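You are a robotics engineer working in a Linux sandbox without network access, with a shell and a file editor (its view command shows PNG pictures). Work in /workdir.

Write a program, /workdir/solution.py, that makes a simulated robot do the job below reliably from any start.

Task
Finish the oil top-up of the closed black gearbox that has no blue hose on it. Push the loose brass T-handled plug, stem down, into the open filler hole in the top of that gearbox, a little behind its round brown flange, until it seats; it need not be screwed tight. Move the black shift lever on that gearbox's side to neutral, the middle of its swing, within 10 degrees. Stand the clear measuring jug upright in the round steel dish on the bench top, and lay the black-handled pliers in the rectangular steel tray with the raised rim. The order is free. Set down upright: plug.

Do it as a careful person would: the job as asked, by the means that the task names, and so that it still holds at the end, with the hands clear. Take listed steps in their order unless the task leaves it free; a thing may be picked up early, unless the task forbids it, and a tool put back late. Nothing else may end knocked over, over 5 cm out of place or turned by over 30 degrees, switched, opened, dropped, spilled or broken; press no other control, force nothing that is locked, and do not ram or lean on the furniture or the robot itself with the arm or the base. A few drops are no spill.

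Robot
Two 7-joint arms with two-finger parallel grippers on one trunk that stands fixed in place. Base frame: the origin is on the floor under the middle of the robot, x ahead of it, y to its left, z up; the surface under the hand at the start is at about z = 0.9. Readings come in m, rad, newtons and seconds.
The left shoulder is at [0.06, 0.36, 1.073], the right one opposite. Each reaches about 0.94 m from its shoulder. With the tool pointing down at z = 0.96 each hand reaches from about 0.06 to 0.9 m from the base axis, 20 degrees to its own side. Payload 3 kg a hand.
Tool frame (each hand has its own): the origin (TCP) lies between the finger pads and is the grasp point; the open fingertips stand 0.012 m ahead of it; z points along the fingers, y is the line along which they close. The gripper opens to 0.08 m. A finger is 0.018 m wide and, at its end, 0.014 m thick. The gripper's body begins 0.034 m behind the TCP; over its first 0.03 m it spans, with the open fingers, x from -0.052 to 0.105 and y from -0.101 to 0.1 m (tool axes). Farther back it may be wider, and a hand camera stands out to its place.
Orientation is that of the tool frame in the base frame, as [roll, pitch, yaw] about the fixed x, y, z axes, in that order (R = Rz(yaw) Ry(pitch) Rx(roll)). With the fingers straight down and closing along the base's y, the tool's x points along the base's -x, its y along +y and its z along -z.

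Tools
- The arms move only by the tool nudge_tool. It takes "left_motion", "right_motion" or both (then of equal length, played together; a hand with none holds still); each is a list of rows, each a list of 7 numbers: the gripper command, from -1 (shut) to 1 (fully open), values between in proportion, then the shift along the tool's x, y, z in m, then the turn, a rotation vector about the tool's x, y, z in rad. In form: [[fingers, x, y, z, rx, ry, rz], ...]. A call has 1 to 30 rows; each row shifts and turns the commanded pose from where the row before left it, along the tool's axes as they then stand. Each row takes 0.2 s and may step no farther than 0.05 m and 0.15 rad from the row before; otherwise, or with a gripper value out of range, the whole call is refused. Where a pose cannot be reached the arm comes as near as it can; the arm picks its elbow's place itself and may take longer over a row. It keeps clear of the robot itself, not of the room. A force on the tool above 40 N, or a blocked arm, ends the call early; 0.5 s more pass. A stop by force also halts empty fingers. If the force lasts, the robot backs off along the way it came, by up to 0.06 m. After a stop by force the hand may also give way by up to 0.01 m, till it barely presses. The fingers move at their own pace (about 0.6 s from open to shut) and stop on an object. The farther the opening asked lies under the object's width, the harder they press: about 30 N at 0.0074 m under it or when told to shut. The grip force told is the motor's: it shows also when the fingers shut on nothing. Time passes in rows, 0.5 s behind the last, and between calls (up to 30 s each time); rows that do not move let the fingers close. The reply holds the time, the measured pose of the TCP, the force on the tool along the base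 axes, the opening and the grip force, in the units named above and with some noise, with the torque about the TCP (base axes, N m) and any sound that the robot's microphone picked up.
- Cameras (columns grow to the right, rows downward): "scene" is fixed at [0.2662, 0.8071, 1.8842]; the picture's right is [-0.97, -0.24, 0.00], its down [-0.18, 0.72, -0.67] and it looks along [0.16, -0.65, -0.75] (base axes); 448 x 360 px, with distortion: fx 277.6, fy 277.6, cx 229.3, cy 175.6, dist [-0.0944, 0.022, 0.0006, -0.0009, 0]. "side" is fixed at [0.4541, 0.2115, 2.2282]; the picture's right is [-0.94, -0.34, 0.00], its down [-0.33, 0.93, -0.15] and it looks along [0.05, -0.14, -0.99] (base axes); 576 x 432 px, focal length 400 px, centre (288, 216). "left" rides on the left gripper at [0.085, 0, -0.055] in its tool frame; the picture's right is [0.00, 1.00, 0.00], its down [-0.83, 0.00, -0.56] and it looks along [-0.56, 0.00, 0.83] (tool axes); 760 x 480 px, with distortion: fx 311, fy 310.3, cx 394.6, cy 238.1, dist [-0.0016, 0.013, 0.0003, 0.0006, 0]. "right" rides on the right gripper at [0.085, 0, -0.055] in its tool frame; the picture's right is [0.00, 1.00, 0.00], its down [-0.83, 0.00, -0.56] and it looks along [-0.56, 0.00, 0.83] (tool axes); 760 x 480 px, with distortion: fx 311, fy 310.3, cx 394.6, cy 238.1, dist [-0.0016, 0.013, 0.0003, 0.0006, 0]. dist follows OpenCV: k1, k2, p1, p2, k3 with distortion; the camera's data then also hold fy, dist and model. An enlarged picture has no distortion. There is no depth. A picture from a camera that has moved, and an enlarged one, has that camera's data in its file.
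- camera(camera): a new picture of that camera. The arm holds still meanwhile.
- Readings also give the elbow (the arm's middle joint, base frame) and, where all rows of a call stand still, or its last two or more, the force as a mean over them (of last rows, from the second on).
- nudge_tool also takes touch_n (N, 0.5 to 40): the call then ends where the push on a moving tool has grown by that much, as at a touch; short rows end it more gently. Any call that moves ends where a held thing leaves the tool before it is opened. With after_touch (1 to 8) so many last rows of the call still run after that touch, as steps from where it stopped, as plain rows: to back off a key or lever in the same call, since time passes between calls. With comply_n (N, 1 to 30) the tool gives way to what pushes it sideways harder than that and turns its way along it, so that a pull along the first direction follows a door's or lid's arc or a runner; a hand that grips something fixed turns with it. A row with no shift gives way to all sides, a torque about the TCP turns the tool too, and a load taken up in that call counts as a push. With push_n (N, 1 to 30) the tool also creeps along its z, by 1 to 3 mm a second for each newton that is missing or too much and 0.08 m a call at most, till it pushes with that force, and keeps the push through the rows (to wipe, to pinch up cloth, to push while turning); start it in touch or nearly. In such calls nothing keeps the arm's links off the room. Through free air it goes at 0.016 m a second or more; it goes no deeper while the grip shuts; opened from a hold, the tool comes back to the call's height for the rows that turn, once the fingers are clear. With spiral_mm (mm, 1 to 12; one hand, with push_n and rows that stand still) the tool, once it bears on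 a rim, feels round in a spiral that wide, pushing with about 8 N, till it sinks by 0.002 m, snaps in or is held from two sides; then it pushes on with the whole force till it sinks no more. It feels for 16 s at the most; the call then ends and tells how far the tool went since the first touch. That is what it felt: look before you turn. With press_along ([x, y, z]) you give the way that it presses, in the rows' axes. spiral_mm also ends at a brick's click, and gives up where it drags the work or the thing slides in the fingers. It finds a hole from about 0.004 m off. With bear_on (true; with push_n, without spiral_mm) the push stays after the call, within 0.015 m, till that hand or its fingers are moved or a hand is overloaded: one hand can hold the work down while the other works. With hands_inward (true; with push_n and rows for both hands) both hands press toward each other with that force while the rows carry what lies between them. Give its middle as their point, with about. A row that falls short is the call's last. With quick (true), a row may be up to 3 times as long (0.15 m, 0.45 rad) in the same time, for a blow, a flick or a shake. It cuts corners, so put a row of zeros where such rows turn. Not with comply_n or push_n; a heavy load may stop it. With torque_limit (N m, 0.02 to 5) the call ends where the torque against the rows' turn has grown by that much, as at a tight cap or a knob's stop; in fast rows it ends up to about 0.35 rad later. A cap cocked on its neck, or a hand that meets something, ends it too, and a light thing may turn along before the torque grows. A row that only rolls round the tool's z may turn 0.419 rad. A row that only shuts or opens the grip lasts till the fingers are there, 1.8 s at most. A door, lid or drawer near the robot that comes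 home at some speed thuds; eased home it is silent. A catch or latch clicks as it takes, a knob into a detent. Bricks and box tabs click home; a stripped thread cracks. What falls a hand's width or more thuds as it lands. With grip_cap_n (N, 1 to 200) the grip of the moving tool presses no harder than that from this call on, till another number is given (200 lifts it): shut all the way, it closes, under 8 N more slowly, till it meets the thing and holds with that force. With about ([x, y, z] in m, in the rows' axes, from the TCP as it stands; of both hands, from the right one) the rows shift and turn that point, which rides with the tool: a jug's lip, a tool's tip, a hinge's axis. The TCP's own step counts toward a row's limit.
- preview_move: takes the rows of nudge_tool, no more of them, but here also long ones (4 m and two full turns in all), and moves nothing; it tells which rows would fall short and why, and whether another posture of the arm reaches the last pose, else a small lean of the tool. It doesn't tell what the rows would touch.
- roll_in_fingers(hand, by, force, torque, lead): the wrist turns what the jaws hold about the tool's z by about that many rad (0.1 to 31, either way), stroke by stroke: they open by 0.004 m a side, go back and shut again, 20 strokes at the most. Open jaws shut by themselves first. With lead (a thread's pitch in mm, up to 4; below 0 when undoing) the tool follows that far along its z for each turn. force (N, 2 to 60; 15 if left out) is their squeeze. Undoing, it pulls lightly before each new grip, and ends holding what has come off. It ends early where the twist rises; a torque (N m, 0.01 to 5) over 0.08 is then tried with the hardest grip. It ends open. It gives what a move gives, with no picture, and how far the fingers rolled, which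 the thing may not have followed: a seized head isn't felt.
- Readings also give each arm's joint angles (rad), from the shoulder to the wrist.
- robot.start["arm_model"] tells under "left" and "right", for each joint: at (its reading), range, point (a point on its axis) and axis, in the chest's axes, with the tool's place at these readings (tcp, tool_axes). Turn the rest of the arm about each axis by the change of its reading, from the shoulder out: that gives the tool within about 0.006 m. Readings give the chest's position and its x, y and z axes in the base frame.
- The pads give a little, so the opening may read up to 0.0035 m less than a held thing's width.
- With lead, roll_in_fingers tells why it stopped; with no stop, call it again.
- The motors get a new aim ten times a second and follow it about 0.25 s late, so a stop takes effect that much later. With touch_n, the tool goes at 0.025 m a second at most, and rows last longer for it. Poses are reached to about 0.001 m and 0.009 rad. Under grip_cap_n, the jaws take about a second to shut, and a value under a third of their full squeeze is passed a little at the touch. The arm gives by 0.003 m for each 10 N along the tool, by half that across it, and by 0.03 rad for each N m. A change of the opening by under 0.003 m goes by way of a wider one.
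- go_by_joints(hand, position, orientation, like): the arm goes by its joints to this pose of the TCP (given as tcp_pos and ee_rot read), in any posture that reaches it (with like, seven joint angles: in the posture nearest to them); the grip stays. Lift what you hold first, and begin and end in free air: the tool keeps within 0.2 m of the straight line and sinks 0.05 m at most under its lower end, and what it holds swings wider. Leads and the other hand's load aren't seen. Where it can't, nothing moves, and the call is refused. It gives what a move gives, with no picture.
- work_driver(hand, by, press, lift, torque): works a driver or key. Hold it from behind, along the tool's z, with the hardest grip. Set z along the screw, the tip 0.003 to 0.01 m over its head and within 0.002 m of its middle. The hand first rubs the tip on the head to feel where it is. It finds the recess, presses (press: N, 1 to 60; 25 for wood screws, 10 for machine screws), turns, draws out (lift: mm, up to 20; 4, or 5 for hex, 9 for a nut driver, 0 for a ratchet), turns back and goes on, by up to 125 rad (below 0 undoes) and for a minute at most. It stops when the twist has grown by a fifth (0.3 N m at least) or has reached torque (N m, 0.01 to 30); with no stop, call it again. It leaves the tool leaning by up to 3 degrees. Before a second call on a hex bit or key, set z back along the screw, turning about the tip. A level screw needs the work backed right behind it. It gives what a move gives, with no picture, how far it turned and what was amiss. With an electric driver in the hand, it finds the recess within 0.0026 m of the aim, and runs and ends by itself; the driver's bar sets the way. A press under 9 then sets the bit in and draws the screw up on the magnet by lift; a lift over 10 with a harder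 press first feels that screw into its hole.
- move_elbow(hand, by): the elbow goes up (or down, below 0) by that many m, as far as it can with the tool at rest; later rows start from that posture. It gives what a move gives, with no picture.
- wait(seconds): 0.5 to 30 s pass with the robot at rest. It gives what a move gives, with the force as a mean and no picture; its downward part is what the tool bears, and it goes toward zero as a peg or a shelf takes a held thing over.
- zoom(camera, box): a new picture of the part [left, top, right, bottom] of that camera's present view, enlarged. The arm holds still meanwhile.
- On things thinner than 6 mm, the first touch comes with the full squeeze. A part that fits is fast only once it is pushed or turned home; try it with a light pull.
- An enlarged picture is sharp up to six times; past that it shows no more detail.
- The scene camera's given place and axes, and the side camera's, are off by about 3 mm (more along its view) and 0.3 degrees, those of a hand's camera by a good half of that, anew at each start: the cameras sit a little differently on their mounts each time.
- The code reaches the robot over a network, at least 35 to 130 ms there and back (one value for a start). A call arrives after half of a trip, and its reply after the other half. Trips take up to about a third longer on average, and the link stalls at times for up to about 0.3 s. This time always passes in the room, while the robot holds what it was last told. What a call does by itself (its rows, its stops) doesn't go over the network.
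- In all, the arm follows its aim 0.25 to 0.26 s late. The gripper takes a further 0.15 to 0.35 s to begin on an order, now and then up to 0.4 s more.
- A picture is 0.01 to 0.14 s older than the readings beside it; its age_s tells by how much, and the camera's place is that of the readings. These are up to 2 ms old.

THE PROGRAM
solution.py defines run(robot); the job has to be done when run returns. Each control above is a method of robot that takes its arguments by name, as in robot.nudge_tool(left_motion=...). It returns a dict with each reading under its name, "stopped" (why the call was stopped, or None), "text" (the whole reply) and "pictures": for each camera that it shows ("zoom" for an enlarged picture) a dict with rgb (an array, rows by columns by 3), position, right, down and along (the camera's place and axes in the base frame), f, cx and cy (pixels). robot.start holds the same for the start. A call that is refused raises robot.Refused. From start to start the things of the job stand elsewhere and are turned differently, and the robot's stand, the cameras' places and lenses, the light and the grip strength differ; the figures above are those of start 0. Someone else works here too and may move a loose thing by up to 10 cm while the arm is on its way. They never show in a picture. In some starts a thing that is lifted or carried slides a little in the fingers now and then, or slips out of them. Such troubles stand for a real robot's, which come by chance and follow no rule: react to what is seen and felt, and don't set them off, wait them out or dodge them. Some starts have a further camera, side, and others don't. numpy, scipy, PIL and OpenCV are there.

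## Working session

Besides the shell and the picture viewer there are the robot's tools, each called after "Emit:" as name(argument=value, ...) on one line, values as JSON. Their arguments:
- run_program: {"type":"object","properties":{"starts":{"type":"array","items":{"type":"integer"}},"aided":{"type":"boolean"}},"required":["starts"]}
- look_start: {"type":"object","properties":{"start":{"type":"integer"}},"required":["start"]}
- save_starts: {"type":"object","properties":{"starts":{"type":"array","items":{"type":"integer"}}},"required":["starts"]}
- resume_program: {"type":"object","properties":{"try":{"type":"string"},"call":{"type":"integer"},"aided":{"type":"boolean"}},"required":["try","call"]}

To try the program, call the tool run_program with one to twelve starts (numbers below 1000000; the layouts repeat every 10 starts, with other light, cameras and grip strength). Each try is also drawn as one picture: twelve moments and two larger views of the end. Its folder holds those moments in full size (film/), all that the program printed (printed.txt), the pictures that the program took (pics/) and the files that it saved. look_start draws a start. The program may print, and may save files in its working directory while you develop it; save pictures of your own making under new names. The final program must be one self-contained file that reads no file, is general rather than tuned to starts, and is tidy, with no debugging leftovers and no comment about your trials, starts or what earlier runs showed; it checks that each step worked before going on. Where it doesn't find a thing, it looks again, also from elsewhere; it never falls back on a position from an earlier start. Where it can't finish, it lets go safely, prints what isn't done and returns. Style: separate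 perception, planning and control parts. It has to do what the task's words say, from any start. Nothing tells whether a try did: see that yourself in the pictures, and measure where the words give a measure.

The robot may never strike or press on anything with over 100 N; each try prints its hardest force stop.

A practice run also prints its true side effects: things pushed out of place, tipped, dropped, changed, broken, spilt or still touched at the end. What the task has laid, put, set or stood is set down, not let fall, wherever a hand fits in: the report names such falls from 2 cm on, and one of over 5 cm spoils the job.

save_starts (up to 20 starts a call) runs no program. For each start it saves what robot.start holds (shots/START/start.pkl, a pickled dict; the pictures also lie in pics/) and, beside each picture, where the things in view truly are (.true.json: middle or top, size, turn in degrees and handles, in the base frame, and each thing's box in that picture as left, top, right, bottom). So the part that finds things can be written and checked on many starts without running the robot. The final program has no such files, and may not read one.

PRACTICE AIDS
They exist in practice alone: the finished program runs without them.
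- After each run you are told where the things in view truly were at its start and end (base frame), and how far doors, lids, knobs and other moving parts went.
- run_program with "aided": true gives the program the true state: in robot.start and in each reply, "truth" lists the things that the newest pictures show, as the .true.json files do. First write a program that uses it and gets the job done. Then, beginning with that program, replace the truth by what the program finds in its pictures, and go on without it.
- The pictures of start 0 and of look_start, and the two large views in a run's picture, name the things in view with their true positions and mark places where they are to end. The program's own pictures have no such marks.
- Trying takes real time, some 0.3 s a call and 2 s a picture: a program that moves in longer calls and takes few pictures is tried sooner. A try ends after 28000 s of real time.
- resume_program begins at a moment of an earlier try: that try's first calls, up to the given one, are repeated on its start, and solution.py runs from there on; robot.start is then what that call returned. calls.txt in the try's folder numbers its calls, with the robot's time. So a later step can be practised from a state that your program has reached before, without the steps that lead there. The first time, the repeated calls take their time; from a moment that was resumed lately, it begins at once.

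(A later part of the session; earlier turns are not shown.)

```bash
cd /workdir && cat src/p2.py
```

```text
# ---------------------------------------------------------------- perception

Fit = namedtuple("Fit", "pose score")


class View:
    """A hand camera's picture without distortion, and the part of it that the fingers leave free."""

    def __init__(self, picture, tool, opening):
        self.f, self.middle = float(picture["f"]), np.array([picture["cx"], picture["cy"]], float)
        self.eye = np.asarray(picture["position"], float)
        self.axes = np.array([picture["right"], picture["down"], picture["along"]], float)
        self.rgb = np.ascontiguousarray(picture["rgb"])
        self.free = np.ones(self.rgb.shape[:2], np.float32)
        if picture.get("dist") is not None:
            given, square = (np.array([[self.f, 0, self.middle[0]], [0, fy, self.middle[1]], [0, 0, 1]])
                             for fy in (picture.get("fy", self.f), self.f))
            table = cv2.initUndistortRectifyMap(given, np.asarray(picture["dist"], float), None, square,
                                                self.rgb.shape[1::-1], cv2.CV_32FC1)
            self.rgb = cv2.remap(self.rgb, *table, cv2.INTER_LINEAR, borderMode=cv2.BORDER_REPLICATE)
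            self.free = cv2.remap(self.free, *table, cv2.INTER_NEAREST)
        self.free = cv2.erode(self.free, np.ones((9, 9)), borderValue=0)
        for side in (-1, 1):
            finger = [(x, side * (opening / 2 + y), z) for x in (-0.009, 0.009)
                      for y, z in ((0, 0.01), (0.015, 0.01), (0.03, -0.035), (0, -0.035))]
            paint_hull(self.free, self.project(carry(tool, finger)), 0)
        self.fields = {}

    def depth(self, points):
        return (points - self.eye) @ self.axes[2]

    def project(self, points):
        local = (points - self.eye) @ self.axes.T
        return self.middle + self.f * local[..., :2] / np.maximum(local[..., 2:], 1e-3)

    def on_level(self, pixel, height):
        """Where a pixel's ray meets a level plane, or None."""
        ray = np.append((pixel - self.middle) / self.f, 1) @ self.axes
        if ray[2] < -0.1 and height < self.eye[2]:
            return self.eye + ray * (height - self.eye[2]) / ray[2]
        return None

    def edge_field(self, blur):
        level = int(np.clip(round(2 * math.log2(blur)), 0, 8))
        if level not in self.fields:
            self.fields[level] = edge_directions(self.rgb, 2 ** (level / 2), self.free)
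        return self.fields[level]

    def from_above(self, grid, height):
        """The edge field of a level plane as if seen from straight above, and its free part."""
        pixels = self.project(np.dstack([grid, np.full(grid.shape[:2], height)]))
        free = sample(self.free, pixels)
        field = edge_directions(sample(self.rgb, pixels, cv2.BORDER_REPLICATE), 1.2, free)
        return field[..., 0] + 1j * field[..., 1], free

    @cached_property
    def brass(self):
        """Per pixel, from 0 to 1, how much its colour is that of brass."""
        red, green, blue = np.moveaxis(cv2.GaussianBlur(self.rgb.astype(np.float32), (0, 0), 0.7), 2, 0)
        yellow = (green - blue) / (green + blue + 20)
        reddish = (red - green) / (red + green + 20)
        return np.clip((yellow - 0.4 * np.maximum(reddish, 0.05) - 0.06) / 0.12, 0, 1)


def sample(image, pixels, border=cv2.BORDER_CONSTANT):
    return cv2.remap(image, np.ascontiguousarray(pixels, np.float32), None, cv2.INTER_LINEAR, borderMode=border)


def paint_hull(image, pixels, value):
    cv2.fillConvexPoly(image, cv2.convexHull(np.clip(pixels * 16, -1e6, 1e6).astype(np.int32)), value, shift=4)


def edge_directions(rgb, blur, free):
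    """Per pixel, the doubled direction across the edge there; its length says how clear the edge is."""
    smooth = cv2.GaussianBlur(np.log(rgb.astype(np.float32) + 10), (0, 0), blur)
    gx, gy = (cv2.Sobel(smooth, cv2.CV_32F, *order) * (blur / 8) for order in ((1, 0), (0, 1)))
    field = np.dstack([(gx * gx - gy * gy).mean(axis=2), (2 * gx * gy).mean(axis=2)])
    strength = np.hypot(field[..., 0], field[..., 1])
    around = cv2.GaussianBlur(strength, (0, 0), 2 * blur) + 0.012 ** 2
    return field * (free / (around + strength / 3))[..., None]


def carry_all(poses, points):
    return points @ poses[:, :3, :3].transpose(0, 2, 1) + poses[:, None, :3, 3]


def edge_score(views, edges, poses, grain):
    """How well the edges lie on those in the views, for each of many poses."""
    points = carry_all(poses, edges[:, :3])
    onward = carry_all(poses, edges[:, :3] + 1e-4 * edges[:, 3:])
    total, seen = np.zeros(len(poses)), np.zeros(len(poses))
    for view in views:
        pixels = view.project(points)
        dx, dy = np.moveaxis(view.project(onward) - pixels, -1, 0)
        field = sample(view.edge_field(grain * view.f / max(view.depth(points[0]).mean(), 0.05)), pixels)
        match = field[..., 0] * (dy * dy - dx * dx) - field[..., 1] * 2 * dx * dy
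        total += (match / (dx * dx + dy * dy + 1e-12)).mean(axis=1)
        seen += sample(view.free, pixels).mean(axis=1)
    return total / np.maximum(seen, 0.35 + 0.25 * len(views))


class BrassPatch:
    """The brass pixels of a view round one place, to compare with the plug's silhouette."""

    def __init__(self, view, place, radius=0.042, side=160):
        self.view = view
        self.scale = side * max(view.depth(place), 0.05) / (2 * radius * view.f)
        self.corner = view.project(place) - side / 2 / self.scale
        pixels = np.dstack(np.meshgrid(np.arange(side), np.arange(side))) / self.scale + self.corner
        self.brass = cv2.morphologyEx(sample(view.brass, pixels), cv2.MORPH_CLOSE, np.ones((3, 3)))
        self.free = np.maximum(sample(view.free, pixels), self.brass)
        self.amount = float(self.brass.sum())

    def overlap(self, poses):
        """Shared area over joint area, for each of many poses of the plug."""
        scores = []
        for parts in zip(*((self.view.project(carry_all(poses, part)) - self.corner) * self.scale
                           for part in PLUG_PARTS)):
            drawn = np.zeros(self.brass.shape, np.uint8)
            for part in parts:
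                paint_hull(drawn, part, 1)
            inside = drawn.view(bool)
            shared = self.brass[inside].sum()
            scores.append(shared / (self.free[inside].sum() + self.amount - shared + 1))
        return np.array(scores)


def middle_of(name, pose):
    return carry(pose, SHAPES[name].middle)


def matcher(name, views, near):
    """A function that scores many poses of a thing near the given one, at a coarser or finer grain."""
    if name != "plug":
        return lambda poses, grain=0.001: edge_score(views, SHAPES[name].edges, poses, grain)
    patches = [BrassPatch(view, middle_of(name, near)) for view in views]
    return lambda poses, grain=None: sum(patch.overlap(poses) for patch in patches) / len(patches)


def varied(pose, frame, steps):
    """The pose after each of the steps: three shifts and three turns, in the given frame."""
    steps = np.asarray(steps, float)
    moves = np.tile(np.eye(4), (len(steps), 1, 1))
    moves[:, :3, 3], moves[:, :3, :3] = steps[:, :3], turn(steps[:, 3:])
    return frame @ moves @ inverse(frame) @ pose


def fit(name, views, pose, spread, frame=None, grains=(0.002, 0.001)):
    """The best pose near the given one, by sampling ever more narrowly round the best samples."""
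    score = matcher(name, views, pose)
    frame = make_pose(middle_of(name, pose)) if frame is None else frame
    chance = np.random.default_rng(0)
    for stage, grain in enumerate(grains):
        mean, cover = np.zeros(6), np.diag(np.square(np.multiply(spread, 0.4 ** stage)))
        for _ in range(5):
            steps = chance.multivariate_normal(mean, cover, 80, method="eigh")
            steps[0] = mean
            best = steps[np.argsort(-score(varied(pose, frame, steps), grain))[:10]]
            cover = 0.25 * cover + 0.75 * (best - mean).T @ (best - mean) / len(best)
            mean = best.mean(axis=0)
        pose = varied(pose, frame, [mean])[0]
    return Fit(pose, float(score(pose[None], grains[-1])[0]))


def fit_level(name, views, pose, shift=0.002, rise=0.0):
    """Fit a thing that keeps its tilt."""
    return fit(name, views, pose, [shift, shift, rise, 0, 0, 0.06 if SHAPES[name].period else 0])


def fit_resting(name, views, pose):
    """Fit a thing that rests level on its floor, unless it clearly leans on something."""
    level = fit_level(name, views, pose)
    if name not in ("plug", "pliers", "jug"):
        return level
    leaning = fit(name, views, level.pose, [0.004] * 3 + [0.1] * 3, grains=(0.004, 0.002, 0.001))
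    return leaning if leaning.score > level.score + 0.12 and gap(leaning.pose, level.pose)[1] > 0.06 else level


def edge_places(name, views, middle, reach, floor, count=5, cell=0.002):
    """Likely standing poses of a thing within an area, by correlation of its level edges."""
    shape = SHAPES[name]
    level = shape.edges[np.abs(shape.edges[:, 5]) < 1e-6]
    radius = np.linalg.norm(level[:, :2], axis=1).max()
    sizes = [fft.next_fast_len(int(2 * (r + radius) / cell) + 8) for r in reach]
    grid = np.dstack(np.meshgrid(*(m + (np.arange(n) - n // 2) * cell for m, n in zip(middle, sizes))))
    layers = []
    for z in np.unique(level[:, 2].round(4)):
        fields, free = zip(*(view.from_above(grid, floor + z) for view in views))
        spectrum = fft.fft2((sum(fields) / np.maximum(sum(free), 1)).astype(np.complex64))
        layers.append((level[np.abs(level[:, 2] - z) < 1e-4], spectrum))
    best, best_yaw = np.full(grid.shape[:2], -np.inf), np.zeros(grid.shape[:2])
    for yaw in np.arange(0, shape.period + 1e-6, 2.5 * cell / radius):
        product = 0
        for edges, spectrum in layers:
            points, along = ((edges[:, k] + 1j * edges[:, k + 1]) * np.exp(1j * yaw) for k in (0, 3))
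            stencil = np.zeros(spectrum.shape, np.complex64)
            np.add.at(stencil, tuple(np.rint(part / cell).astype(int) for part in (points.imag, points.real)),
                      -along ** 2)
            product = product + spectrum * fft.fft2(stencil).conj()
        scores = fft.ifft2(product).real
        best_yaw[scores > best] = yaw
        best = np.maximum(best, scores)
    best[(np.abs(grid - middle) > reach).any(axis=2)] = -np.inf
    places = []
    for _ in range(count):
        index = np.unravel_index(np.argmax(best), best.shape)
        places.append(standing(*grid[index], best_yaw[index], floor))
        best[np.linalg.norm(grid - grid[index], axis=2) < radius / 4] = -np.inf
    return places


def brass_places(views, middle, reach, floor):
    """Likely standing and lying poses of the plug within an area, at brass patches of its size."""
    rests = [standing(0, 0, 0, 0), make_pose(UP * PLUG_LYING_FOOT, turn([PLUG_LYING, 0, 0]))]
    places, spots = [], []
    for view in views:
        _, _, stats, centres = cv2.connectedComponentsWithStats((view.brass > 0.6).astype(np.uint8))
        for area, centre in zip(stats[1:, cv2.CC_STAT_AREA], centres[1:]):
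            spot = view.on_level(centre, floor + 0.014)
            if spot is None or (np.abs(spot[:2] - middle) > reach).any():
                continue
            if not 2.5e-4 < area * (view.depth(spot) / view.f) ** 2 < 1.8e-3:
                continue
            if any(np.linalg.norm(spot - other) < 0.02 for other in spots):
                continue
            spots.append(spot)
            for rest in rests:
                poses = np.array([standing(0, 0, yaw, floor) @ rest for yaw in np.arange(24) * math.pi / 12])
                for pose in poses:
                    height = middle_of("plug", pose)[2]
                    pose[:3, 3] += view.on_level(centre, height) - middle_of("plug", pose)
                places.append(poses[np.argmax(matcher("plug", [view], poses[0])(poses))])
    return places


def floor_under(world, place):
    """The height of the surface on which a thing at this place would rest."""
    if "gearbox" in world:
        x, y, _ = carry(inverse(world["gearbox"]), place)
        if -0.05 < x < 0.22 and -0.11 < y < 0.05:
            return BENCH + HOLE_FLOOR
    if "dish" in world and np.linalg.norm(place[:2] - world["dish"][:2, 3]) < 0.045:
        return BENCH + DISH_FLOOR
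    return BENCH


def sightings(name, views, world, middle, reach):
    """Fits of a thing within an area, on each surface that it may rest on, the best first."""
    floors = {"plug": (0, DISH_FLOOR, HOLE_FLOOR), "jug": (0, DISH_FLOOR)}.get(name, (0,))
    fits = []
    for floor in np.add(BENCH, floors):
        places = (brass_places(views, middle, reach, floor) if name == "plug"
                  else edge_places(name, views, middle, reach, floor))
        fits += [fit_level(name, views, pose) for pose in places
                 if len(floors) == 1 or abs(floor_under(world, middle_of(name, pose)) - floor) < 1e-6]
    return sorted(fits, key=lambda found: -found.score)


def held_pose(name, view, tool, expected):
    """The pose of a held thing, which may have slid and swung between the fingers."""
    score = matcher(name, [view], expected)
    steps = [(x, 0, z, 0, swing, 0) for x in (-0.004, 0, 0.004) for z in np.arange(-0.003, 0.013, 0.003)
             for swing in np.arange(-0.5, 0.51, 0.05)]
    poses = varied(expected, tool, steps)
    slid = fit(name, [view], poses[np.argmax(score(poses, 0.002))], [0.002, 0.0005, 0.002, 0.01, 0.03, 0.01], tool)
    clearly = slid.score > max(1.04 * score(expected[None])[0], 0.7 * SHAPES[name].least_score)
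    return slid.pose if clearly else expected


def lever_pose(view, gearbox):
    """The fit of the shift lever, and its angle from neutral."""
    shaft = gearbox @ make_pose(LEVER_SHAFT)
    poses = varied(shaft, shaft, [(x, y, 0, 0, angle, 0) for x in np.arange(-0.006, 0.007, 0.002)
                                  for y in np.arange(-0.006, 0.007, 0.002) for angle in np.arange(-0.65, 0.66, 0.05)])
    guess = poses[np.argmax(matcher("lever", [view], shaft)(poses, 0.001))]
    found = fit("lever", [view], guess, [0.001, 0.001, 0, 0, 0.04, 0], shaft, (0.001, 0.0005))
    along = gearbox[:3, :3].T @ found.pose[:3, 2]
    return found, math.atan2(along[0], along[2])


def hanging_pose(view, lying):
    """The pose of the plug once it has swung down about its bar."""
    bar = lying @ make_pose([0, 0, BAR_HEIGHT])
    poses = varied(lying, bar, [(0, 0, 0, angle, 0, 0) for angle in np.arange(-2.6, 2.6, 0.05)])
    return poses[np.argmax(matcher("plug", [view], bar @ make_pose(-PLUG_MIDDLE))(poses))]


def filler_pose(views, gearbox):
    """The gearbox's pose as set by its filler ring. Two views also give the ring's height."""
    if len(views) == 1:
        shifts = np.arange(-0.012, 0.0121, 0.001)
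        poses = varied(gearbox, np.eye(4), [(x, y, 0, 0, 0, 0) for x in shifts for y in shifts])
        gearbox = poses[np.argmax(matcher("filler", views, gearbox)(poses, 0.0007))]
    spread = [0.001, 0.001, 0.0015 * (len(views) - 1), 0, 0, 0]
    return fit("filler", views, gearbox, spread, grains=(0.0008, 0.0005, 0.0004))


def has_moved(name, before, after, limit):
    """Whether some part of a thing is farther than the limit from where it was."""
    shape = SHAPES[name]
    period = math.pi if name == "plug" and tilt_of(before) < 0.4 else shape.period
    swing = abs(wrap(yaw_of(after) - yaw_of(before), period)) if period else 0
    shift = np.linalg.norm(middle_of(name, after) - middle_of(name, before))
    return max(shift, (swing + abs(tilt_of(after) - tilt_of(before))) * shape.radius / 2) > limit
```

```bash
cd /workdir && cat src/p3.py
```

```text
# ---------------------------------------------------------------- planning

SIDES = {"left": 1, "right": -1}
SHOULDER = np.array([0.06, 0.36, 1.073])
LONGEST_REACH = 0.705
WRIST_RANGE = (-3.25, 1.7)
TRAVEL_HEIGHT = BENCH + 0.22
MARGIN = 0.025

# Balls (middle and radius, in the tool frame) that hold the hand, its camera and the wrist.
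HAND_BALLS = np.array([*((0, y, z, 0.033) for y in (-0.07, -0.025, 0.025, 0.07) for z in (-0.066, -0.09)),
                       (-0.03, 0, -0.058, 0.024), (0.055, 0, -0.075, 0.015), (0.085, 0, -0.055, 0.026),
                       *((0, 0, z, 0.06) for z in (-0.15, -0.2, -0.25, -0.3))])
# Balls that hold a carried thing, in its own frame.
LOAD_BALLS = {
    "plug": np.array([(0, 0, 0.02, 0.024)]),
    "jug": np.array([(0, 0, 0.05, 0.055), (0, 0, 0.1, 0.065), (0.09, 0, 0.045, 0.02), (0.09, 0, 0.115, 0.025)]),
    "pliers": np.array([(x, y, 0.007, 0.01) for x, y in ((-0.09, 0), (-0.04, 0), (0.02, -0.025), (0.02, 0.025),
                                                         (0.07, -0.025), (0.07, 0.025))]),
}

# The tool's pose in the thing's frame, the opening to come with, the width that the fingers
# should meet, and how much less good this grip is than the best one.
Grip = namedtuple("Grip", "tool opening width cost")
Plan = namedtuple("Plan", "cost hand grip goal")


def shoulder_of(hand):
    return SHOULDER * [1, SIDES[hand], 1]


def wrist_of(hand, tool):
    """The middle of the wrist, and the direction from the tool's axis to it."""
    flange = carry(tool, [0, 0, -0.207])
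    inward = shoulder_of(hand) - flange
    inward -= tool[:3, 2] * (inward @ tool[:3, 2])
    inward /= np.linalg.norm(inward) + 1e-9
    return flange + 0.088 * inward, inward


def heading(hand, tool):
    """The tool's yaw, counted the way round that the last joint can turn, and about that joint's angle."""
    outward = tool[:3, 3] - shoulder_of(hand)
    bearing = math.atan2(outward[1], outward[0])
    yaw = math.atan2(-tool[0, 1], tool[1, 1])
    joint = wrap(SIDES[hand] * (yaw - bearing) - np.mean(WRIST_RANGE)) + np.mean(WRIST_RANGE)
    return bearing + SIDES[hand] * joint, joint


def stretch(hand, tool):
    return np.linalg.norm(wrist_of(hand, tool)[0] - shoulder_of(hand))


def in_reach(hand, tool):
    return stretch(hand, tool) < LONGEST_REACH and WRIST_RANGE[0] < heading(hand, tool)[1] < WRIST_RANGE[1]


def between(hand, start, goal, step, swing):
    """Evenly spaced poses from start (left out) to goal, turning the way that the wrist can."""
    yaws = [heading(hand, pose)[0] for pose in (start, goal)]
    if gap(start, goal)[1] < 0.5:
        yaws[1] = yaws[0] + wrap(yaws[1] - yaws[0])
    first, last = (turn(-UP * yaw) @ pose[:3, :3] for yaw, pose in zip(yaws, (start, goal)))
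    lean = Rotation.from_matrix(first.T @ last).as_rotvec()
    shift = goal[:3, 3] - start[:3, 3]
    count = max(1, math.ceil(np.linalg.norm(shift) / step),
                math.ceil((abs(yaws[1] - yaws[0]) + np.linalg.norm(lean)) / swing))
    return [make_pose(start[:3, 3] + part * shift,
                      turn(UP * np.interp(part, (0, 1), yaws)) @ first @ turn(part * lean))
            for part in np.arange(1, count + 1) / count]


def carry_balls(pose, balls):
    return np.column_stack([carry(pose, balls[:, :3]), balls[:, 3]])


def finger_balls(opening):
    return np.array([(0, side * (opening / 2 + y), z, radius) for side in (-1, 1)
                     for y, z, radius in ((0.008, 0.002, 0.01), (0.014, -0.022, 0.014))])


def distance_to(world, names, balls):
    """The least distance from the balls to the named things."""
    least = 1.0
    for name in set(names) & set(world):
        local = carry(inverse(world[name]), balls[:, :3])
        for low, high in BOXES[name]:
            outside = np.maximum(np.subtract(low, local), np.subtract(local, high))
            depth = np.linalg.norm(np.maximum(outside, 0), axis=1) + np.minimum(outside.max(axis=1), 0)
            least = min(least, (depth - balls[:, 3]).min())
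    return least


def clearance(world, hand, tool, opening, touching=(), load=None):
    """The room round the arm and its load. The fingers and the load may come to the things in touching."""
    wrist, inward = wrist_of(hand, tool)
    body = np.vstack([carry_balls(tool, HAND_BALLS), [*wrist, 0.075], [*(wrist + 0.1 * inward + 0.05 * UP), 0.07]])
    tips = finger_balls(opening) if load is None else np.vstack([finger_balls(opening), load])
    others = set(world) - set(touching)
    return min(distance_to(world, others | set(touching) & {"gearbox"}, body), (body[:, 2] - body[:, 3]).min() - BENCH,
               distance_to(world, others, carry_balls(tool, tips)))


def route(world, hand, start, goal, opening, touching=(), load=None):
    """The shortest way up, across and down that keeps clear and in reach, or None."""
    def room(tool):
        return clearance(world, hand, tool, opening, touching, load)

    def lifted(pose, height, pull):
        return shifted(pose, [-pull, 0, max(height - pose[2, 3], 0)])

    def length(way):
        return sum(gap(a, b)[0] for a, b in zip(way, way[1:]))

    needed = min(MARGIN, room(start) - 0.004, room(goal) - 0.004)
    lowest = max(start[2, 3], goal[2, 3])
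    if load is None and np.linalg.norm(start[:2, 3] - goal[:2, 3]) > 0.13:
        lowest = max(lowest, TRAVEL_HEIGHT)
    heights = [lowest] + [height for height in BENCH + np.array([0.15, 0.22, 0.3, 0.38]) if height > lowest]
    ways = [[start, lifted(start, height, first), lifted(goal, height, second), goal]
            for height in heights for first in (0, 0.05, 0.12) for second in (0, 0.05, 0.12)]
    if min(start[2, 3], goal[2, 3]) > TRAVEL_HEIGHT:
        ways.append([start, goal])
    for way in sorted(ways, key=length):
        tools = (tool for a, b in zip(way, way[1:]) for tool in between(hand, a, b, 0.02, 0.15))
        if all(room(tool) >= needed and stretch(hand, tool) < LONGEST_REACH + 0.01 for tool in tools):
            return [pose for before, pose in zip(way, way[1:]) if max(gap(before, pose)) > 1e-4]
    return None


def pose_cost(world, hand, tool, opening, touching, hover):
    """How awkward it is to come down to this pose from above: infinite where it cannot be done."""
    above = raised(tool, hover)
    if not (in_reach(hand, tool) and in_reach(hand, above)):
        return math.inf
    room = min(clearance(world, hand, pose, opening, touching) for pose in (tool, raised(tool, hover / 2), above))
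    if room < 0:
        return math.inf
    farthest = carry(tool, HAND_BALLS[:, :3])[:, 0].max()
    return (3 * max(0.0, 1 - room / MARGIN) ** 2 + 0.1 * (heading(hand, tool)[1] - np.mean(WRIST_RANGE)) ** 2
            + 10 * max(0.0, stretch(hand, above) - 0.62) + 3 * farthest - 2 * SIDES[hand] * tool[1, 3])


def high_stop(world, hand, tool, opening, touching):
    """The highest pose straight above the tool's from which to look, as far as reach and room allow."""
    for height in (0.11, 0.09, 0.07):
        above = raised(tool, height)
        if in_reach(hand, above) and clearance(world, hand, above, opening, touching) > 0.005:
            return above
    return raised(tool, 0.055)


def grips_for(name, pose):
    """The ways to take hold of a thing that rests in this pose."""
    flips = (0, math.pi)
    if name == "jug":
        wall = make_pose([JUG_RIM - 0.0015, 0, JUG_HEIGHT - 0.018], turn([0, 0.08, 0]))
        return [Grip(standing(0, 0, side * angle, 0) @ wall @ tool_down([0, 0, 0], math.pi / 2 + flip),
                     0.05, 0.004, abs(angle - 1.5))
                for side in (-1, 1) for angle in (1.0, 1.25, 1.5, 1.75, 2.0) for flip in flips]
    if name == "pliers":
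        return [Grip(tool_down([*handle[1:3].mean(axis=0), 0.014], math.atan2(*(handle[2] - handle[1])[::-1]) + flip),
                     0.026, 0.0097, 0) for handle in PLIERS_HANDLES for flip in flips]
    if tilt_of(pose) < 0.4:
        return [Grip(tool_down([0, 0, BAR_HEIGHT - 0.003], flip, lean), 0.036, 2 * BAR_RADIUS, 4 * abs(lean))
                for flip in flips for lean in (-0.2, 0, 0.2)]
    bar = carry(pose, [0, 0, BAR_HEIGHT])
    tools = [(tool_down(bar + UP * 0.008, yaw_of(pose) + math.pi / 2 + flip, lean), lean)
             for flip in flips for lean in (-0.45, -0.25, 0, 0.25)]
    return [Grip(inverse(pose) @ tool, 0.06, 2 * BAR_END, 4 * abs(lean)) for tool, lean in tools]


def goals_for(name, world):
    """The poses in which a thing may end, each with how much less good it is than the best."""
    if name == "plug":
        return [(world["gearbox"] @ standing(0, 0, yaw, HOLE_FLOOR), 0) for yaw in np.arange(12) * math.pi / 6]
    if name == "pliers":
        return [(world["tray"] @ standing(0, 0, flip + yaw, 0.002) @ standing(0.01, 0, 0, 0), 2 * abs(yaw))
                for flip in (0, math.pi) for yaw in (-0.25, 0, 0.25)]
    x, y = world["dish"][:2, 3]
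    return [(standing(x, y, math.pi + yaw, BENCH + DISH_FLOOR), max(0.0, abs(yaw) - 0.6) ** 2)
            for yaw in np.arange(-12, 12) * math.pi / 12]


DESTINATIONS = {"plug": "gearbox", "jug": "dish", "pliers": "tray"}
HOVER = {"plug": 0.06, "jug": 0.055, "pliers": 0.05}


def goal_plans(world, name, hand, grip, start):
    """The ways to put down a thing that this hand holds by this grip, coming from start."""
    plans = []
    others = {other: pose for other, pose in world.items() if other != name}
    for goal, cost in goals_for(name, world):
        tool = goal @ grip.tool
        cost += pose_cost(others, hand, tool, grip.opening, [DESTINATIONS[name]], HOVER[name])
        cost += 0.3 * abs(heading(hand, tool)[0] - heading(hand, start)[0])
        if name == "jug":
            cost += 4 * max(0.0, 1 - distance_to(world, ["gearbox"], carry_balls(goal, LOAD_BALLS[name])) / MARGIN)
        plans.append(Plan(cost, hand, grip, goal))
    return sorted((plan for plan in plans if plan.cost < math.inf), key=lambda plan: plan.cost)


def grip_plans(world, name, onward=True):
    """The ways to take a thing, the best first; with onward, only those that lead on to its goal."""
    plans = []
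    pose = world[name]
    touching = [name, "tray", "dish"] + (["gearbox"] if pose[2, 3] > BENCH + 0.2 else [])
    for hand in SIDES:
        for grip in grips_for(name, pose):
            tool = pose @ grip.tool
            cost = grip.cost + pose_cost(world, hand, tool, grip.opening, touching, HOVER[name])
            if cost < math.inf:
                ends = goal_plans(world, name, hand, grip, tool) if onward else [Plan(0, hand, grip, None)]
                plans += [end._replace(cost=cost + end.cost) for end in ends[:1]]
    return sorted(plans, key=lambda plan: plan.cost)


def is_done(name, world):
    """Whether a thing is where the job wants it."""
    pose = inverse(world[DESTINATIONS[name]]) @ world[name]
    if name == "pliers":
        corners = carry(pose, PLIERS_EDGES[:, :3])
        return bool((np.abs(corners[:, :2]) < np.divide(TRAY_FLOOR, 2) + 0.003).all()) and tilt_of(pose) < 0.1
    if name == "jug":
        return np.linalg.norm(pose[:2, 3]) < 0.018 and tilt_of(pose) < 0.1
    return np.linalg.norm(pose[:2, 3]) < 0.003 and pose[2, 3] < HOLE_FLOOR + 0.0028 and tilt_of(pose) < 0.15
```

```bash
cd /workdir && cat src/p4.py
```

```text
# ---------------------------------------------------------------- control

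# Places of the left hand (mirrored for the right) and its lean, from which the bench is searched.
# The first is also where a hand waits.
LOOKOUTS = [((0.31, 0.27, 1.37), 0.1), ((0.47, 0.2, 1.37), 0.0), ((0.25, 0.14, 1.3), 0.15), ((0.42, 0.46, 1.33), 0.1)]
BENCH_MIDDLE, BENCH_REACH = np.array([0.47, 0.0]), (0.36, 0.7)
LOW_STOP = {"plug": 0.035, "jug": 0.045, "pliers": 0.035}
ATTEMPTS = 5


class Setback(Exception):
    """Something did not go as planned; the step has to begin again."""


class Arm:
    """One arm with its gripper and camera."""

    def __init__(self, robot, hand):
        self.robot, self.hand = robot, hand
        self.read(robot.start)
        self.aim, self.asked_opening = self.pose, 0.08
        self.lens = robot.start["pictures"][hand]
        axes = np.column_stack([self.lens[axis] for axis in ("right", "down", "along")])
        self.mount = inverse(self.pose) @ make_pose(self.lens["position"], axes)

    def read(self, reply):
        axes = Rotation.from_euler("xyz", reply[self.hand + "_ee_rot"]).as_matrix()
        self.pose = make_pose(reply[self.hand + "_tcp_pos"], axes)
        self.opening = float(reply[self.hand + "_gripper_width"])

    def rows(self, poses):
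        fingers = float(np.clip(self.asked_opening / 0.04 - 1, -1, 1))
        steps = (inverse(a) @ b for a, b in zip(poses, poses[1:]))
        return [[fingers, *step[:3, 3].tolist(), *Rotation.from_matrix(step[:3, :3]).as_rotvec().tolist()]
                for step in steps]

    def send(self, rows, **options):
        reply = self.robot.nudge_tool(**{self.hand + "_motion": rows}, **options)
        self.read(reply)
        if reply["stopped"]:
            self.aim = self.pose
        return reply["stopped"]

    def move(self, goal, step=0.04, swing=0.12, **options):
        """Go straight to a pose. With touch_n, tell whether the hand touched something on the way."""
        rows = self.rows([self.aim] + between(self.hand, self.aim, goal, step, swing))
        for first in range(0, len(rows), 30):
            stopped = self.send(rows[first:first + 30], **options)
            if stopped and "touch_n" in options:
                return True
            if stopped:
                raise Setback(stopped)
        distance, angle = gap(self.pose, goal)
        self.aim = goal if distance < 0.006 and angle < 0.04 else self.pose
        if distance > 0.03 or angle > 0.2:
            raise Setback(f"the {self.hand} arm fell short")
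        return False

    def trim(self, goal, within=0.001):
        """Take out what is left between the measured pose and the goal."""
        for _ in range(4):
            distance, angle = gap(self.pose, goal)
            if distance < within and angle < 0.01:
                break
            self.aim = self.pose
            self.move(goal, 0.01)
        if gap(self.pose, goal)[0] > 0.004:
            raise Setback(f"the {self.hand} arm fell short")
        self.aim = goal

    def stay(self, rows=1, **options):
        return self.send(self.rows([self.aim] * (rows + 1)), **options)

    def set_fingers(self, opening, squeeze=200):
        self.asked_opening = opening
        self.stay(grip_cap_n=squeeze)

    def can_follow(self, goals):
        """Whether the arm can go through these poses, by the robot's own preview."""
        poses = [self.aim]
        for goal in goals:
            poses += between(self.hand, poses[-1], goal, 0.5, 1.0)
        reply = self.robot.preview_move(**{self.hand + "_motion": self.rows(poses)})
        return "short" not in reply["text"]

    def pixel_of(self, place):
        """Where the camera has a place in its picture, and how far ahead of it that is."""
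        x, y, depth = carry(inverse(self.pose @ self.mount), place)
        depth = max(depth, 0.03)
        return np.array([self.lens["cx"], self.lens["cy"]]) + self.lens["f"] * np.array([x, y]) / depth, depth

    def look(self, place=None, radius=None):
        """A new view: the whole picture, or enlarged to that radius round a place."""
        if place is not None:
            pixel, depth = self.pixel_of(place)
            size = np.array(self.lens["rgb"].shape[1::-1])
            half = size / size[1] * max(radius * self.lens["f"] / depth, size[1] / 12)
            if half[1] < 0.45 * size[1]:
                pixel = np.clip(pixel, half, size - half)
                box = [int(side) for side in (*(pixel - half), *(pixel + half))]
                return View(self.robot.zoom(camera=self.hand, box=box)["pictures"]["zoom"], self.pose, self.opening)
        return View(self.robot.camera(camera=self.hand)["pictures"][self.hand], self.pose, self.opening)

    def look_at(self, name, pose, extra=0.015):
        return self.look(middle_of(name, pose), SHAPES[name].radius + extra)


# A thing in a hand: the arm, the thing's name, the grip, and the tool's pose when it closed.
Load = namedtuple("Load", "arm name grip origin")


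class Job:
    """The steps of the job, and what is known of the things on the bench."""

    def __init__(self, robot):
        self.arms = {hand: Arm(robot, hand) for hand in SIDES}
        self.world = {}
        self.load = None
        self.held = None

    # ---- moving about

    def travel(self, arm, goal, touching=()):
        """Go round what is in the way, slowly when carrying something."""
        world, balls = self.world, None
        if self.load and self.load.arm is arm:
            world = {name: pose for name, pose in world.items() if name != self.load.name}
            balls = carry_balls(self.held, LOAD_BALLS[self.load.name])
        way = route(world, arm.hand, arm.aim, goal, max(arm.opening, arm.asked_opening), touching, balls)
        if way is None:
            raise Setback(f"no free way for the {arm.hand} hand")
        for pose in way:
            arm.move(pose, *((0.04, 0.13) if balls is None else (0.022, 0.1)))

    def go_to_lookout(self, arm, number=0):
        place, lean = LOOKOUTS[number]
        goal = tool_down(np.multiply(place, [1, SIDES[arm.hand], 1]), 0, lean)
        if max(gap(arm.aim, goal)) > 0.02:
            self.travel(arm, goal)

    def work_with(self, hand):
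        """The arm of this hand, once the other is out of its way."""
        for arm in self.arms.values():
            if arm.hand != hand:
                self.go_to_lookout(arm)
        return self.arms[hand]

    # ---- looking

    def search(self, names):
        """Look over the bench, from one lookout after another, till the named things are found."""
        views = []
        for number in range(len(LOOKOUTS)):
            missing = [name for name in names if name not in self.world]
            if not missing:
                return
            for arm in self.arms.values():
                self.go_to_lookout(arm, number)
                if arm.opening < 0.07:
                    arm.set_fingers(0.08)
            views = [arm.look() for arm in self.arms.values()] + views[:2]
            for name in missing:
                for guess in sightings(name, views, self.world, BENCH_MIDDLE, BENCH_REACH)[:4]:
                    if guess.score > 0.5 * SHAPES[name].least_score and self.confirm(name, guess.pose, views[:2]):
                        break

    def confirm(self, name, guess, views):
        """Enlarge a likely place with the camera that has it best in view, and note the thing if it is there."""
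        def in_view(view):
            spots = middle_of(name, guess) + np.insert(arc(SHAPES[name].radius)[::6], 2, 0, axis=1)
            return sample(view.free, view.project(spots)[None]).mean() - 0.3 * np.linalg.norm(spots[0] - view.eye)

        arm, _ = max(zip(self.arms.values(), views), key=lambda pair: in_view(pair[1]))
        return self.follow(name, arm.look_at(name, guess, 0.02), guess, 0.015)

    def follow(self, name, view, guess, reach=0.12):
        """Note a thing's pose from one view, at the guess or near it. False if it is not seen there."""
        fits = sightings(name, [view], self.world, guess[:2, 3], (reach + 0.02 * (name == "plug"),) * 2)
        fits = sorted(fits + [fit_level(name, [view], guess)], key=lambda found: -found.score)
        found = fit_resting(name, [view], fits[0].pose)
        if found.score < SHAPES[name].least_score:
            return False
        self.world[name] = found.pose
        return True

    def need(self, *names):
        self.search(names)
        for name in names:
            if name not in self.world:
                raise Setback(f"the {name} was not found")

    # ---- taking and putting down

    def choose(self, name, onward):
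        """The best plan for a thing that the arm's joints allow."""
        for plan in grip_plans(self.world, name, onward)[:8]:
            tools = [pose @ plan.grip.tool for pose in (self.world[name], plan.goal) if pose is not None]
            stops = [raised(tool, height) for tool in tools for height in (HOVER[name], 0, HOVER[name])]
            if self.work_with(plan.hand).can_follow(stops):
                return plan
        raise Setback(f"the {name} cannot be reached")

    def come_down(self, arm, name, grip):
        """Lower the open fingers round a thing, looking at each stop. False if it has moved."""
        touching = [name, "tray", "dish"] + (["gearbox"] if self.world[name][2, 3] > BENCH + 0.2 else [])
        planned = self.world[name]
        arm.asked_opening = grip.opening
        high = high_stop(self.world, arm.hand, planned @ grip.tool, grip.opening, touching)
        self.travel(arm, high)
        views = [arm.look_at(name, planned, 0.1)]
        if not self.follow(name, views[0], planned):
            raise Setback(f"the {name} is no longer there")
        if has_moved(name, planned, self.world[name], 0.02):
            return False
        for height in (LOW_STOP[name], 0):
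            tool = raised(self.world[name] @ grip.tool, height)
            if height:
                arm.move(tool, 0.02)
                arm.trim(tool, 0.0015)
            else:
                arm.move(tool, 0.005, touch_n=3)
            views.append(arm.look_at(name, self.world[name]))
            now = fit_level(name, views[-1:], self.world[name])
            if now.score < 0.75 * SHAPES[name].least_score or has_moved(name, self.world[name], now.pose, 0.006):
                arm.move(raised(arm.aim, HOVER[name] - height), 0.02)
                return False
            self.world[name] = fit_level(name, views, now.pose, 0.001, 0.002).pose
        if arm.pose[2, 3] > tool[2, 3] + 0.005:
            raise Setback(f"the hand met something above the {name}")
        return True

    def reach_for(self, name, onward=True):
        """Bring open fingers round a thing, planning anew whenever it has been moved."""
        for _ in range(8):
            plan = self.choose(name, onward)
            arm = self.work_with(plan.hand)
            lying = tilt_of(self.world[name]) > 0.4
            if self.come_down(arm, name, plan.grip):
                return arm, plan.grip
            if lying != (tilt_of(self.world[name]) > 0.4):
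                break
        raise Setback(f"the {name} does not stay where it is seen")

    def close_on(self, arm, name, grip, squeeze=200):
        arm.set_fingers(0, squeeze)
        if arm.opening > grip.width + 0.003:
            arm.stay(5)
        if not 0.45 * grip.width < arm.opening < grip.width + 0.005:
            raise Setback(f"the fingers did not close on the {name}")
        self.load = Load(arm, name, grip, arm.pose)
        self.held = inverse(arm.pose) @ self.world[name]

    def check_hold(self):
        if self.load.arm.opening < 0.45 * self.load.grip.width:
            raise Setback(f"the {self.load.name} slipped out of the fingers")

    def check_held_pose(self, view):
        self.check_hold()
        tool = self.load.arm.pose
        self.held = inverse(tool) @ held_pose(self.load.name, view, tool, tool @ self.held)

    def goal_tool(self):
        """The tool's pose at which the held thing is at its goal."""
        arm, name, grip, _ = self.load
        plans = goal_plans(self.world, name, arm.hand, grip._replace(tool=inverse(self.held)), arm.aim)
        if not plans:
            raise Setback(f"the {DESTINATIONS[name]} cannot be reached with the {name} held this way")
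        return plans[0].goal @ inverse(self.held)

    def release(self):
        """Open the fingers and draw them up, clear of the thing."""
        arm, name, grip, _ = self.load
        self.world[name] = arm.pose @ self.held
        arm.set_fingers(grip.opening)
        self.load = None
        arm.move(raised(arm.aim, LOW_STOP[name]), 0.012)

    def let_go(self):
        """After a setback: put a held thing back where it was taken, and free the hands."""
        if self.load and self.load.arm.opening > 0.45 * self.load.grip.width:
            arm, name, _, origin = self.load
            with suppress(Setback):
                self.travel(arm, raised(origin, HOVER[name]), list(DESTINATIONS.values()))
            arm.move(raised(arm.aim, min(BENCH - arm.aim[2, 3], 0)), 0.005, touch_n=3)
            self.release()
        self.load = None
        for arm in self.arms.values():
            if arm.aim[2, 3] < LOOKOUTS[0][0][2] - 0.1:
                arm.set_fingers(max(arm.asked_opening, 0.03))
                arm.move(raised(arm.aim, 0.045), 0.005, touch_n=8)

    def check_result(self, arm, name):
        """Look at a thing that was just put down."""
        views = [arm.look_at(name, self.world[name])]
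        arm.move(high_stop(self.world, arm.hand, raised(arm.aim, -LOW_STOP[name]), arm.opening, [name]))
        views.append(arm.look_at(name, self.world[name], 0.03))
        if not self.follow(name, views[-1], self.world[name], 0.03):
            raise Setback(f"the {name} is not seen where it was put")
        if name == "plug":
            self.world[name] = fit_level(name, views, self.world[name], 0.001, 0.002).pose
        elif not self.follow(DESTINATIONS[name], views[-1], self.world[DESTINATIONS[name]], 0.03):
            print(f"the {DESTINATIONS[name]} is hard to see under the {name}")
        if not is_done(name, self.world):
            raise Setback(f"the {name} does not rest where it should")

    # ---- the steps

    def shift_lever(self):
        """Close the fingers on the lever from both sides, which swings it upright into neutral."""
        self.need("gearbox")
        arm = self.work_with("right")
        arm.asked_opening = 0.07
        for attempt in range(ATTEMPTS):
            gearbox = self.world["gearbox"]
            self.travel(arm, gearbox @ tool_down(LEVER_SHAFT + [0, -0.05, 0.1], math.pi / 2))
            lever, angle = lever_pose(arm.look(carry(gearbox, LEVER_SHAFT + UP * 0.015), 0.045), gearbox)
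            if lever.score < SHAPES["lever"].least_score:
                raise Setback("the shift lever is not seen")
            if abs(angle) < math.radians(5):
                return
            shaft = make_pose(lever.pose[:3, 3], gearbox[:3, :3])
            tool = shaft @ tool_down([0, -0.002, 0.029], math.pi / 2)
            arm.move(raised(tool, 0.035), 0.02)
            arm.trim(raised(tool, 0.03))
            if not arm.move(tool, 0.005, touch_n=5):
                for opening in (0.04, 0.025, 0.0):
                    arm.set_fingers(opening, 15)
                arm.set_fingers(0.07)
            arm.move(raised(arm.aim, 0.05), 0.02)
        raise Setback("the shift lever does not go to neutral")

    def move_into(self, name):
        """Stand the jug in the dish, or lay the pliers in the tray."""
        vessel = DESTINATIONS[name]
        self.need(vessel, name)
        arm, grip = self.reach_for(name)
        self.close_on(arm, name, grip)
        arm.move(raised(arm.aim, HOVER[name]), 0.012)
        self.check_held_pose(arm.look_at(name, arm.pose @ self.held))
        for _ in range(ATTEMPTS):
            tool = self.goal_tool()
            self.travel(arm, raised(tool, HOVER[name]))
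            view = arm.look()
            self.check_held_pose(view)
            if not self.follow(vessel, view, self.world[vessel]):
                del self.world[vessel]
                raise Setback(f"the {vessel} is no longer there")
            tool, planned = self.goal_tool(), tool
            if gap(tool, planned)[0] > 0.015:
                continue
            arm.trim(raised(tool, HOVER[name]), 0.003)
            touched = arm.move(raised(tool, -0.01), 0.005, touch_n=3)
            self.check_hold()
            if touched and arm.pose[2, 3] < tool[2, 3] + 0.012:
                self.release()
                return self.check_result(arm, name)
            arm.move(raised(tool, HOVER[name]), 0.012)
        raise Setback(f"the {name} does not come to rest in the {vessel}")

    def stand_plug_up(self):
        """Lift a lying plug lightly by the ends of its bar, so that it swings stem down, and stand it there."""
        arm, grip = self.reach_for("plug", onward=False)
        self.close_on(arm, "plug", grip, squeeze=4)
        arm.move(raised(arm.aim, 0.036), 0.004)
        arm.stay(4, grip_cap_n=1)
        self.check_hold()
        lying = arm.pose @ self.held
        hanging = hanging_pose(arm.look_at("plug", lying, 0.02), lying)
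        arm.move(raised(arm.aim, -0.03), 0.003, touch_n=1.5)
        foot = -BAR_HEIGHT * hanging[:3, 2]
        arm.move(shifted(arm.aim, [foot[0], foot[1], -0.001]), 0.002)
        self.release()
        place = carry(arm.pose, grip.tool[:3, :3].T @ ([0, 0, BAR_HEIGHT] - grip.tool[:3, 3]))
        guess = standing(*place[:2], yaw_of(lying), floor_under(self.world, place))
        arm.move(raised(arm.aim, 0.04))
        if not self.follow("plug", arm.look_at("plug", guess, 0.05), guess, 0.05):
            raise Setback("the plug is not seen where it was stood up")

    def find_filler(self, arm):
        """Measure the filler hole from two heights, by the camera that also sees the held plug."""
        views = []
        for height in (HOVER["plug"], 0.024):
            self.travel(arm, raised(self.goal_tool(), height), ["gearbox"] if views else [])
            views.append(arm.look_at("filler", self.world["gearbox"]))
            self.check_hold()
            found = filler_pose(views, self.world["gearbox"])
            if found.score < SHAPES["filler"].least_score:
                del self.world["gearbox"]
                raise Setback("the open filler hole is not seen")
            self.world["gearbox"] = found.pose

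    def seat_plug(self):
        self.need("gearbox", "plug")
        for _ in range(3):
            if tilt_of(self.world["plug"]) > 0.4:
                self.stand_plug_up()
        if tilt_of(self.world["plug"]) > 0.4:
            raise Setback("the plug does not stay upright")
        arm, grip = self.reach_for("plug")
        self.close_on(arm, "plug", grip)
        gripped = fit("plug", [arm.look_at("plug", self.world["plug"], 0.005)], self.world["plug"],
                      [0.0007, 0.001, 0, 0.03, 0, 0.04], arm.pose)
        self.held = inverse(arm.pose) @ gripped.pose
        arm.move(raised(arm.aim, HOVER["plug"]), 0.012)
        for attempt in range(ATTEMPTS):
            self.find_filler(arm)
            self.check_held_pose(arm.look_at("plug", arm.pose @ self.held, 0.005))
            tool = self.goal_tool()
            arm.move(raised(tool, 0.012), 0.005)
            arm.trim(raised(tool, 0.009), 0.0003)
            arm.move(raised(tool, -0.008), 0.003, touch_n=5)
            self.check_hold()
            if attempt and arm.pose[2, 3] > tool[2, 3] + 0.0025:
                arm.stay(push_n=10, spiral_mm=4)
                arm.aim = arm.pose
                self.check_hold()
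            if arm.pose[2, 3] < tool[2, 3] + 0.0025:
                arm.stay(4, push_n=15)
                arm.aim = arm.pose
                self.release()
                return self.check_result(arm, "plug")
            arm.move(raised(arm.aim, 0.02), 0.01)
        raise Setback("the plug does not go into the filler hole")

    def has_stayed(self, name):
        """Whether a thing that was put in its place is still there, seen from the lookout."""
        placed = self.world.pop(name)
        views = [arm.look() for arm in self.arms.values()]
        stayed = self.confirm(name, placed, views) and not has_moved(name, placed, self.world[name], 0.015)
        self.world[name] = placed
        return stayed

    def attempt(self, step, thing):
        """Carry out a step, beginning again after each setback. Tell whether it is done."""
        for _ in range(ATTEMPTS):
            try:
                step()
                return True
            except (Setback, self.arms["left"].robot.Refused) as setback:
                print(f"{thing}: {setback}")
                with suppress(Setback):
                    self.let_go()
                self.world.pop(thing, None)
        return False


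def run(robot):
    job = Job(robot)
    steps = {
        "gearbox": (job.shift_lever, "the shift lever is not in neutral"),
        "jug": (lambda: job.move_into("jug"), "the jug does not stand in the dish"),
        "pliers": (lambda: job.move_into("pliers"), "the pliers do not lie in the tray"),
        "plug": (job.seat_plug, "the plug is not seated in the filler hole"),
    }
    with suppress(Setback):
        job.search(["gearbox", "dish", "tray", "jug", "pliers", "plug"])
    undone = [thing for thing, (step, _) in steps.items() if not job.attempt(step, thing)]
    for arm in job.arms.values():
        with suppress(Setback):
            job.go_to_lookout(arm)
    for thing in undone:
        print("Not done:", steps[thing][1])
```

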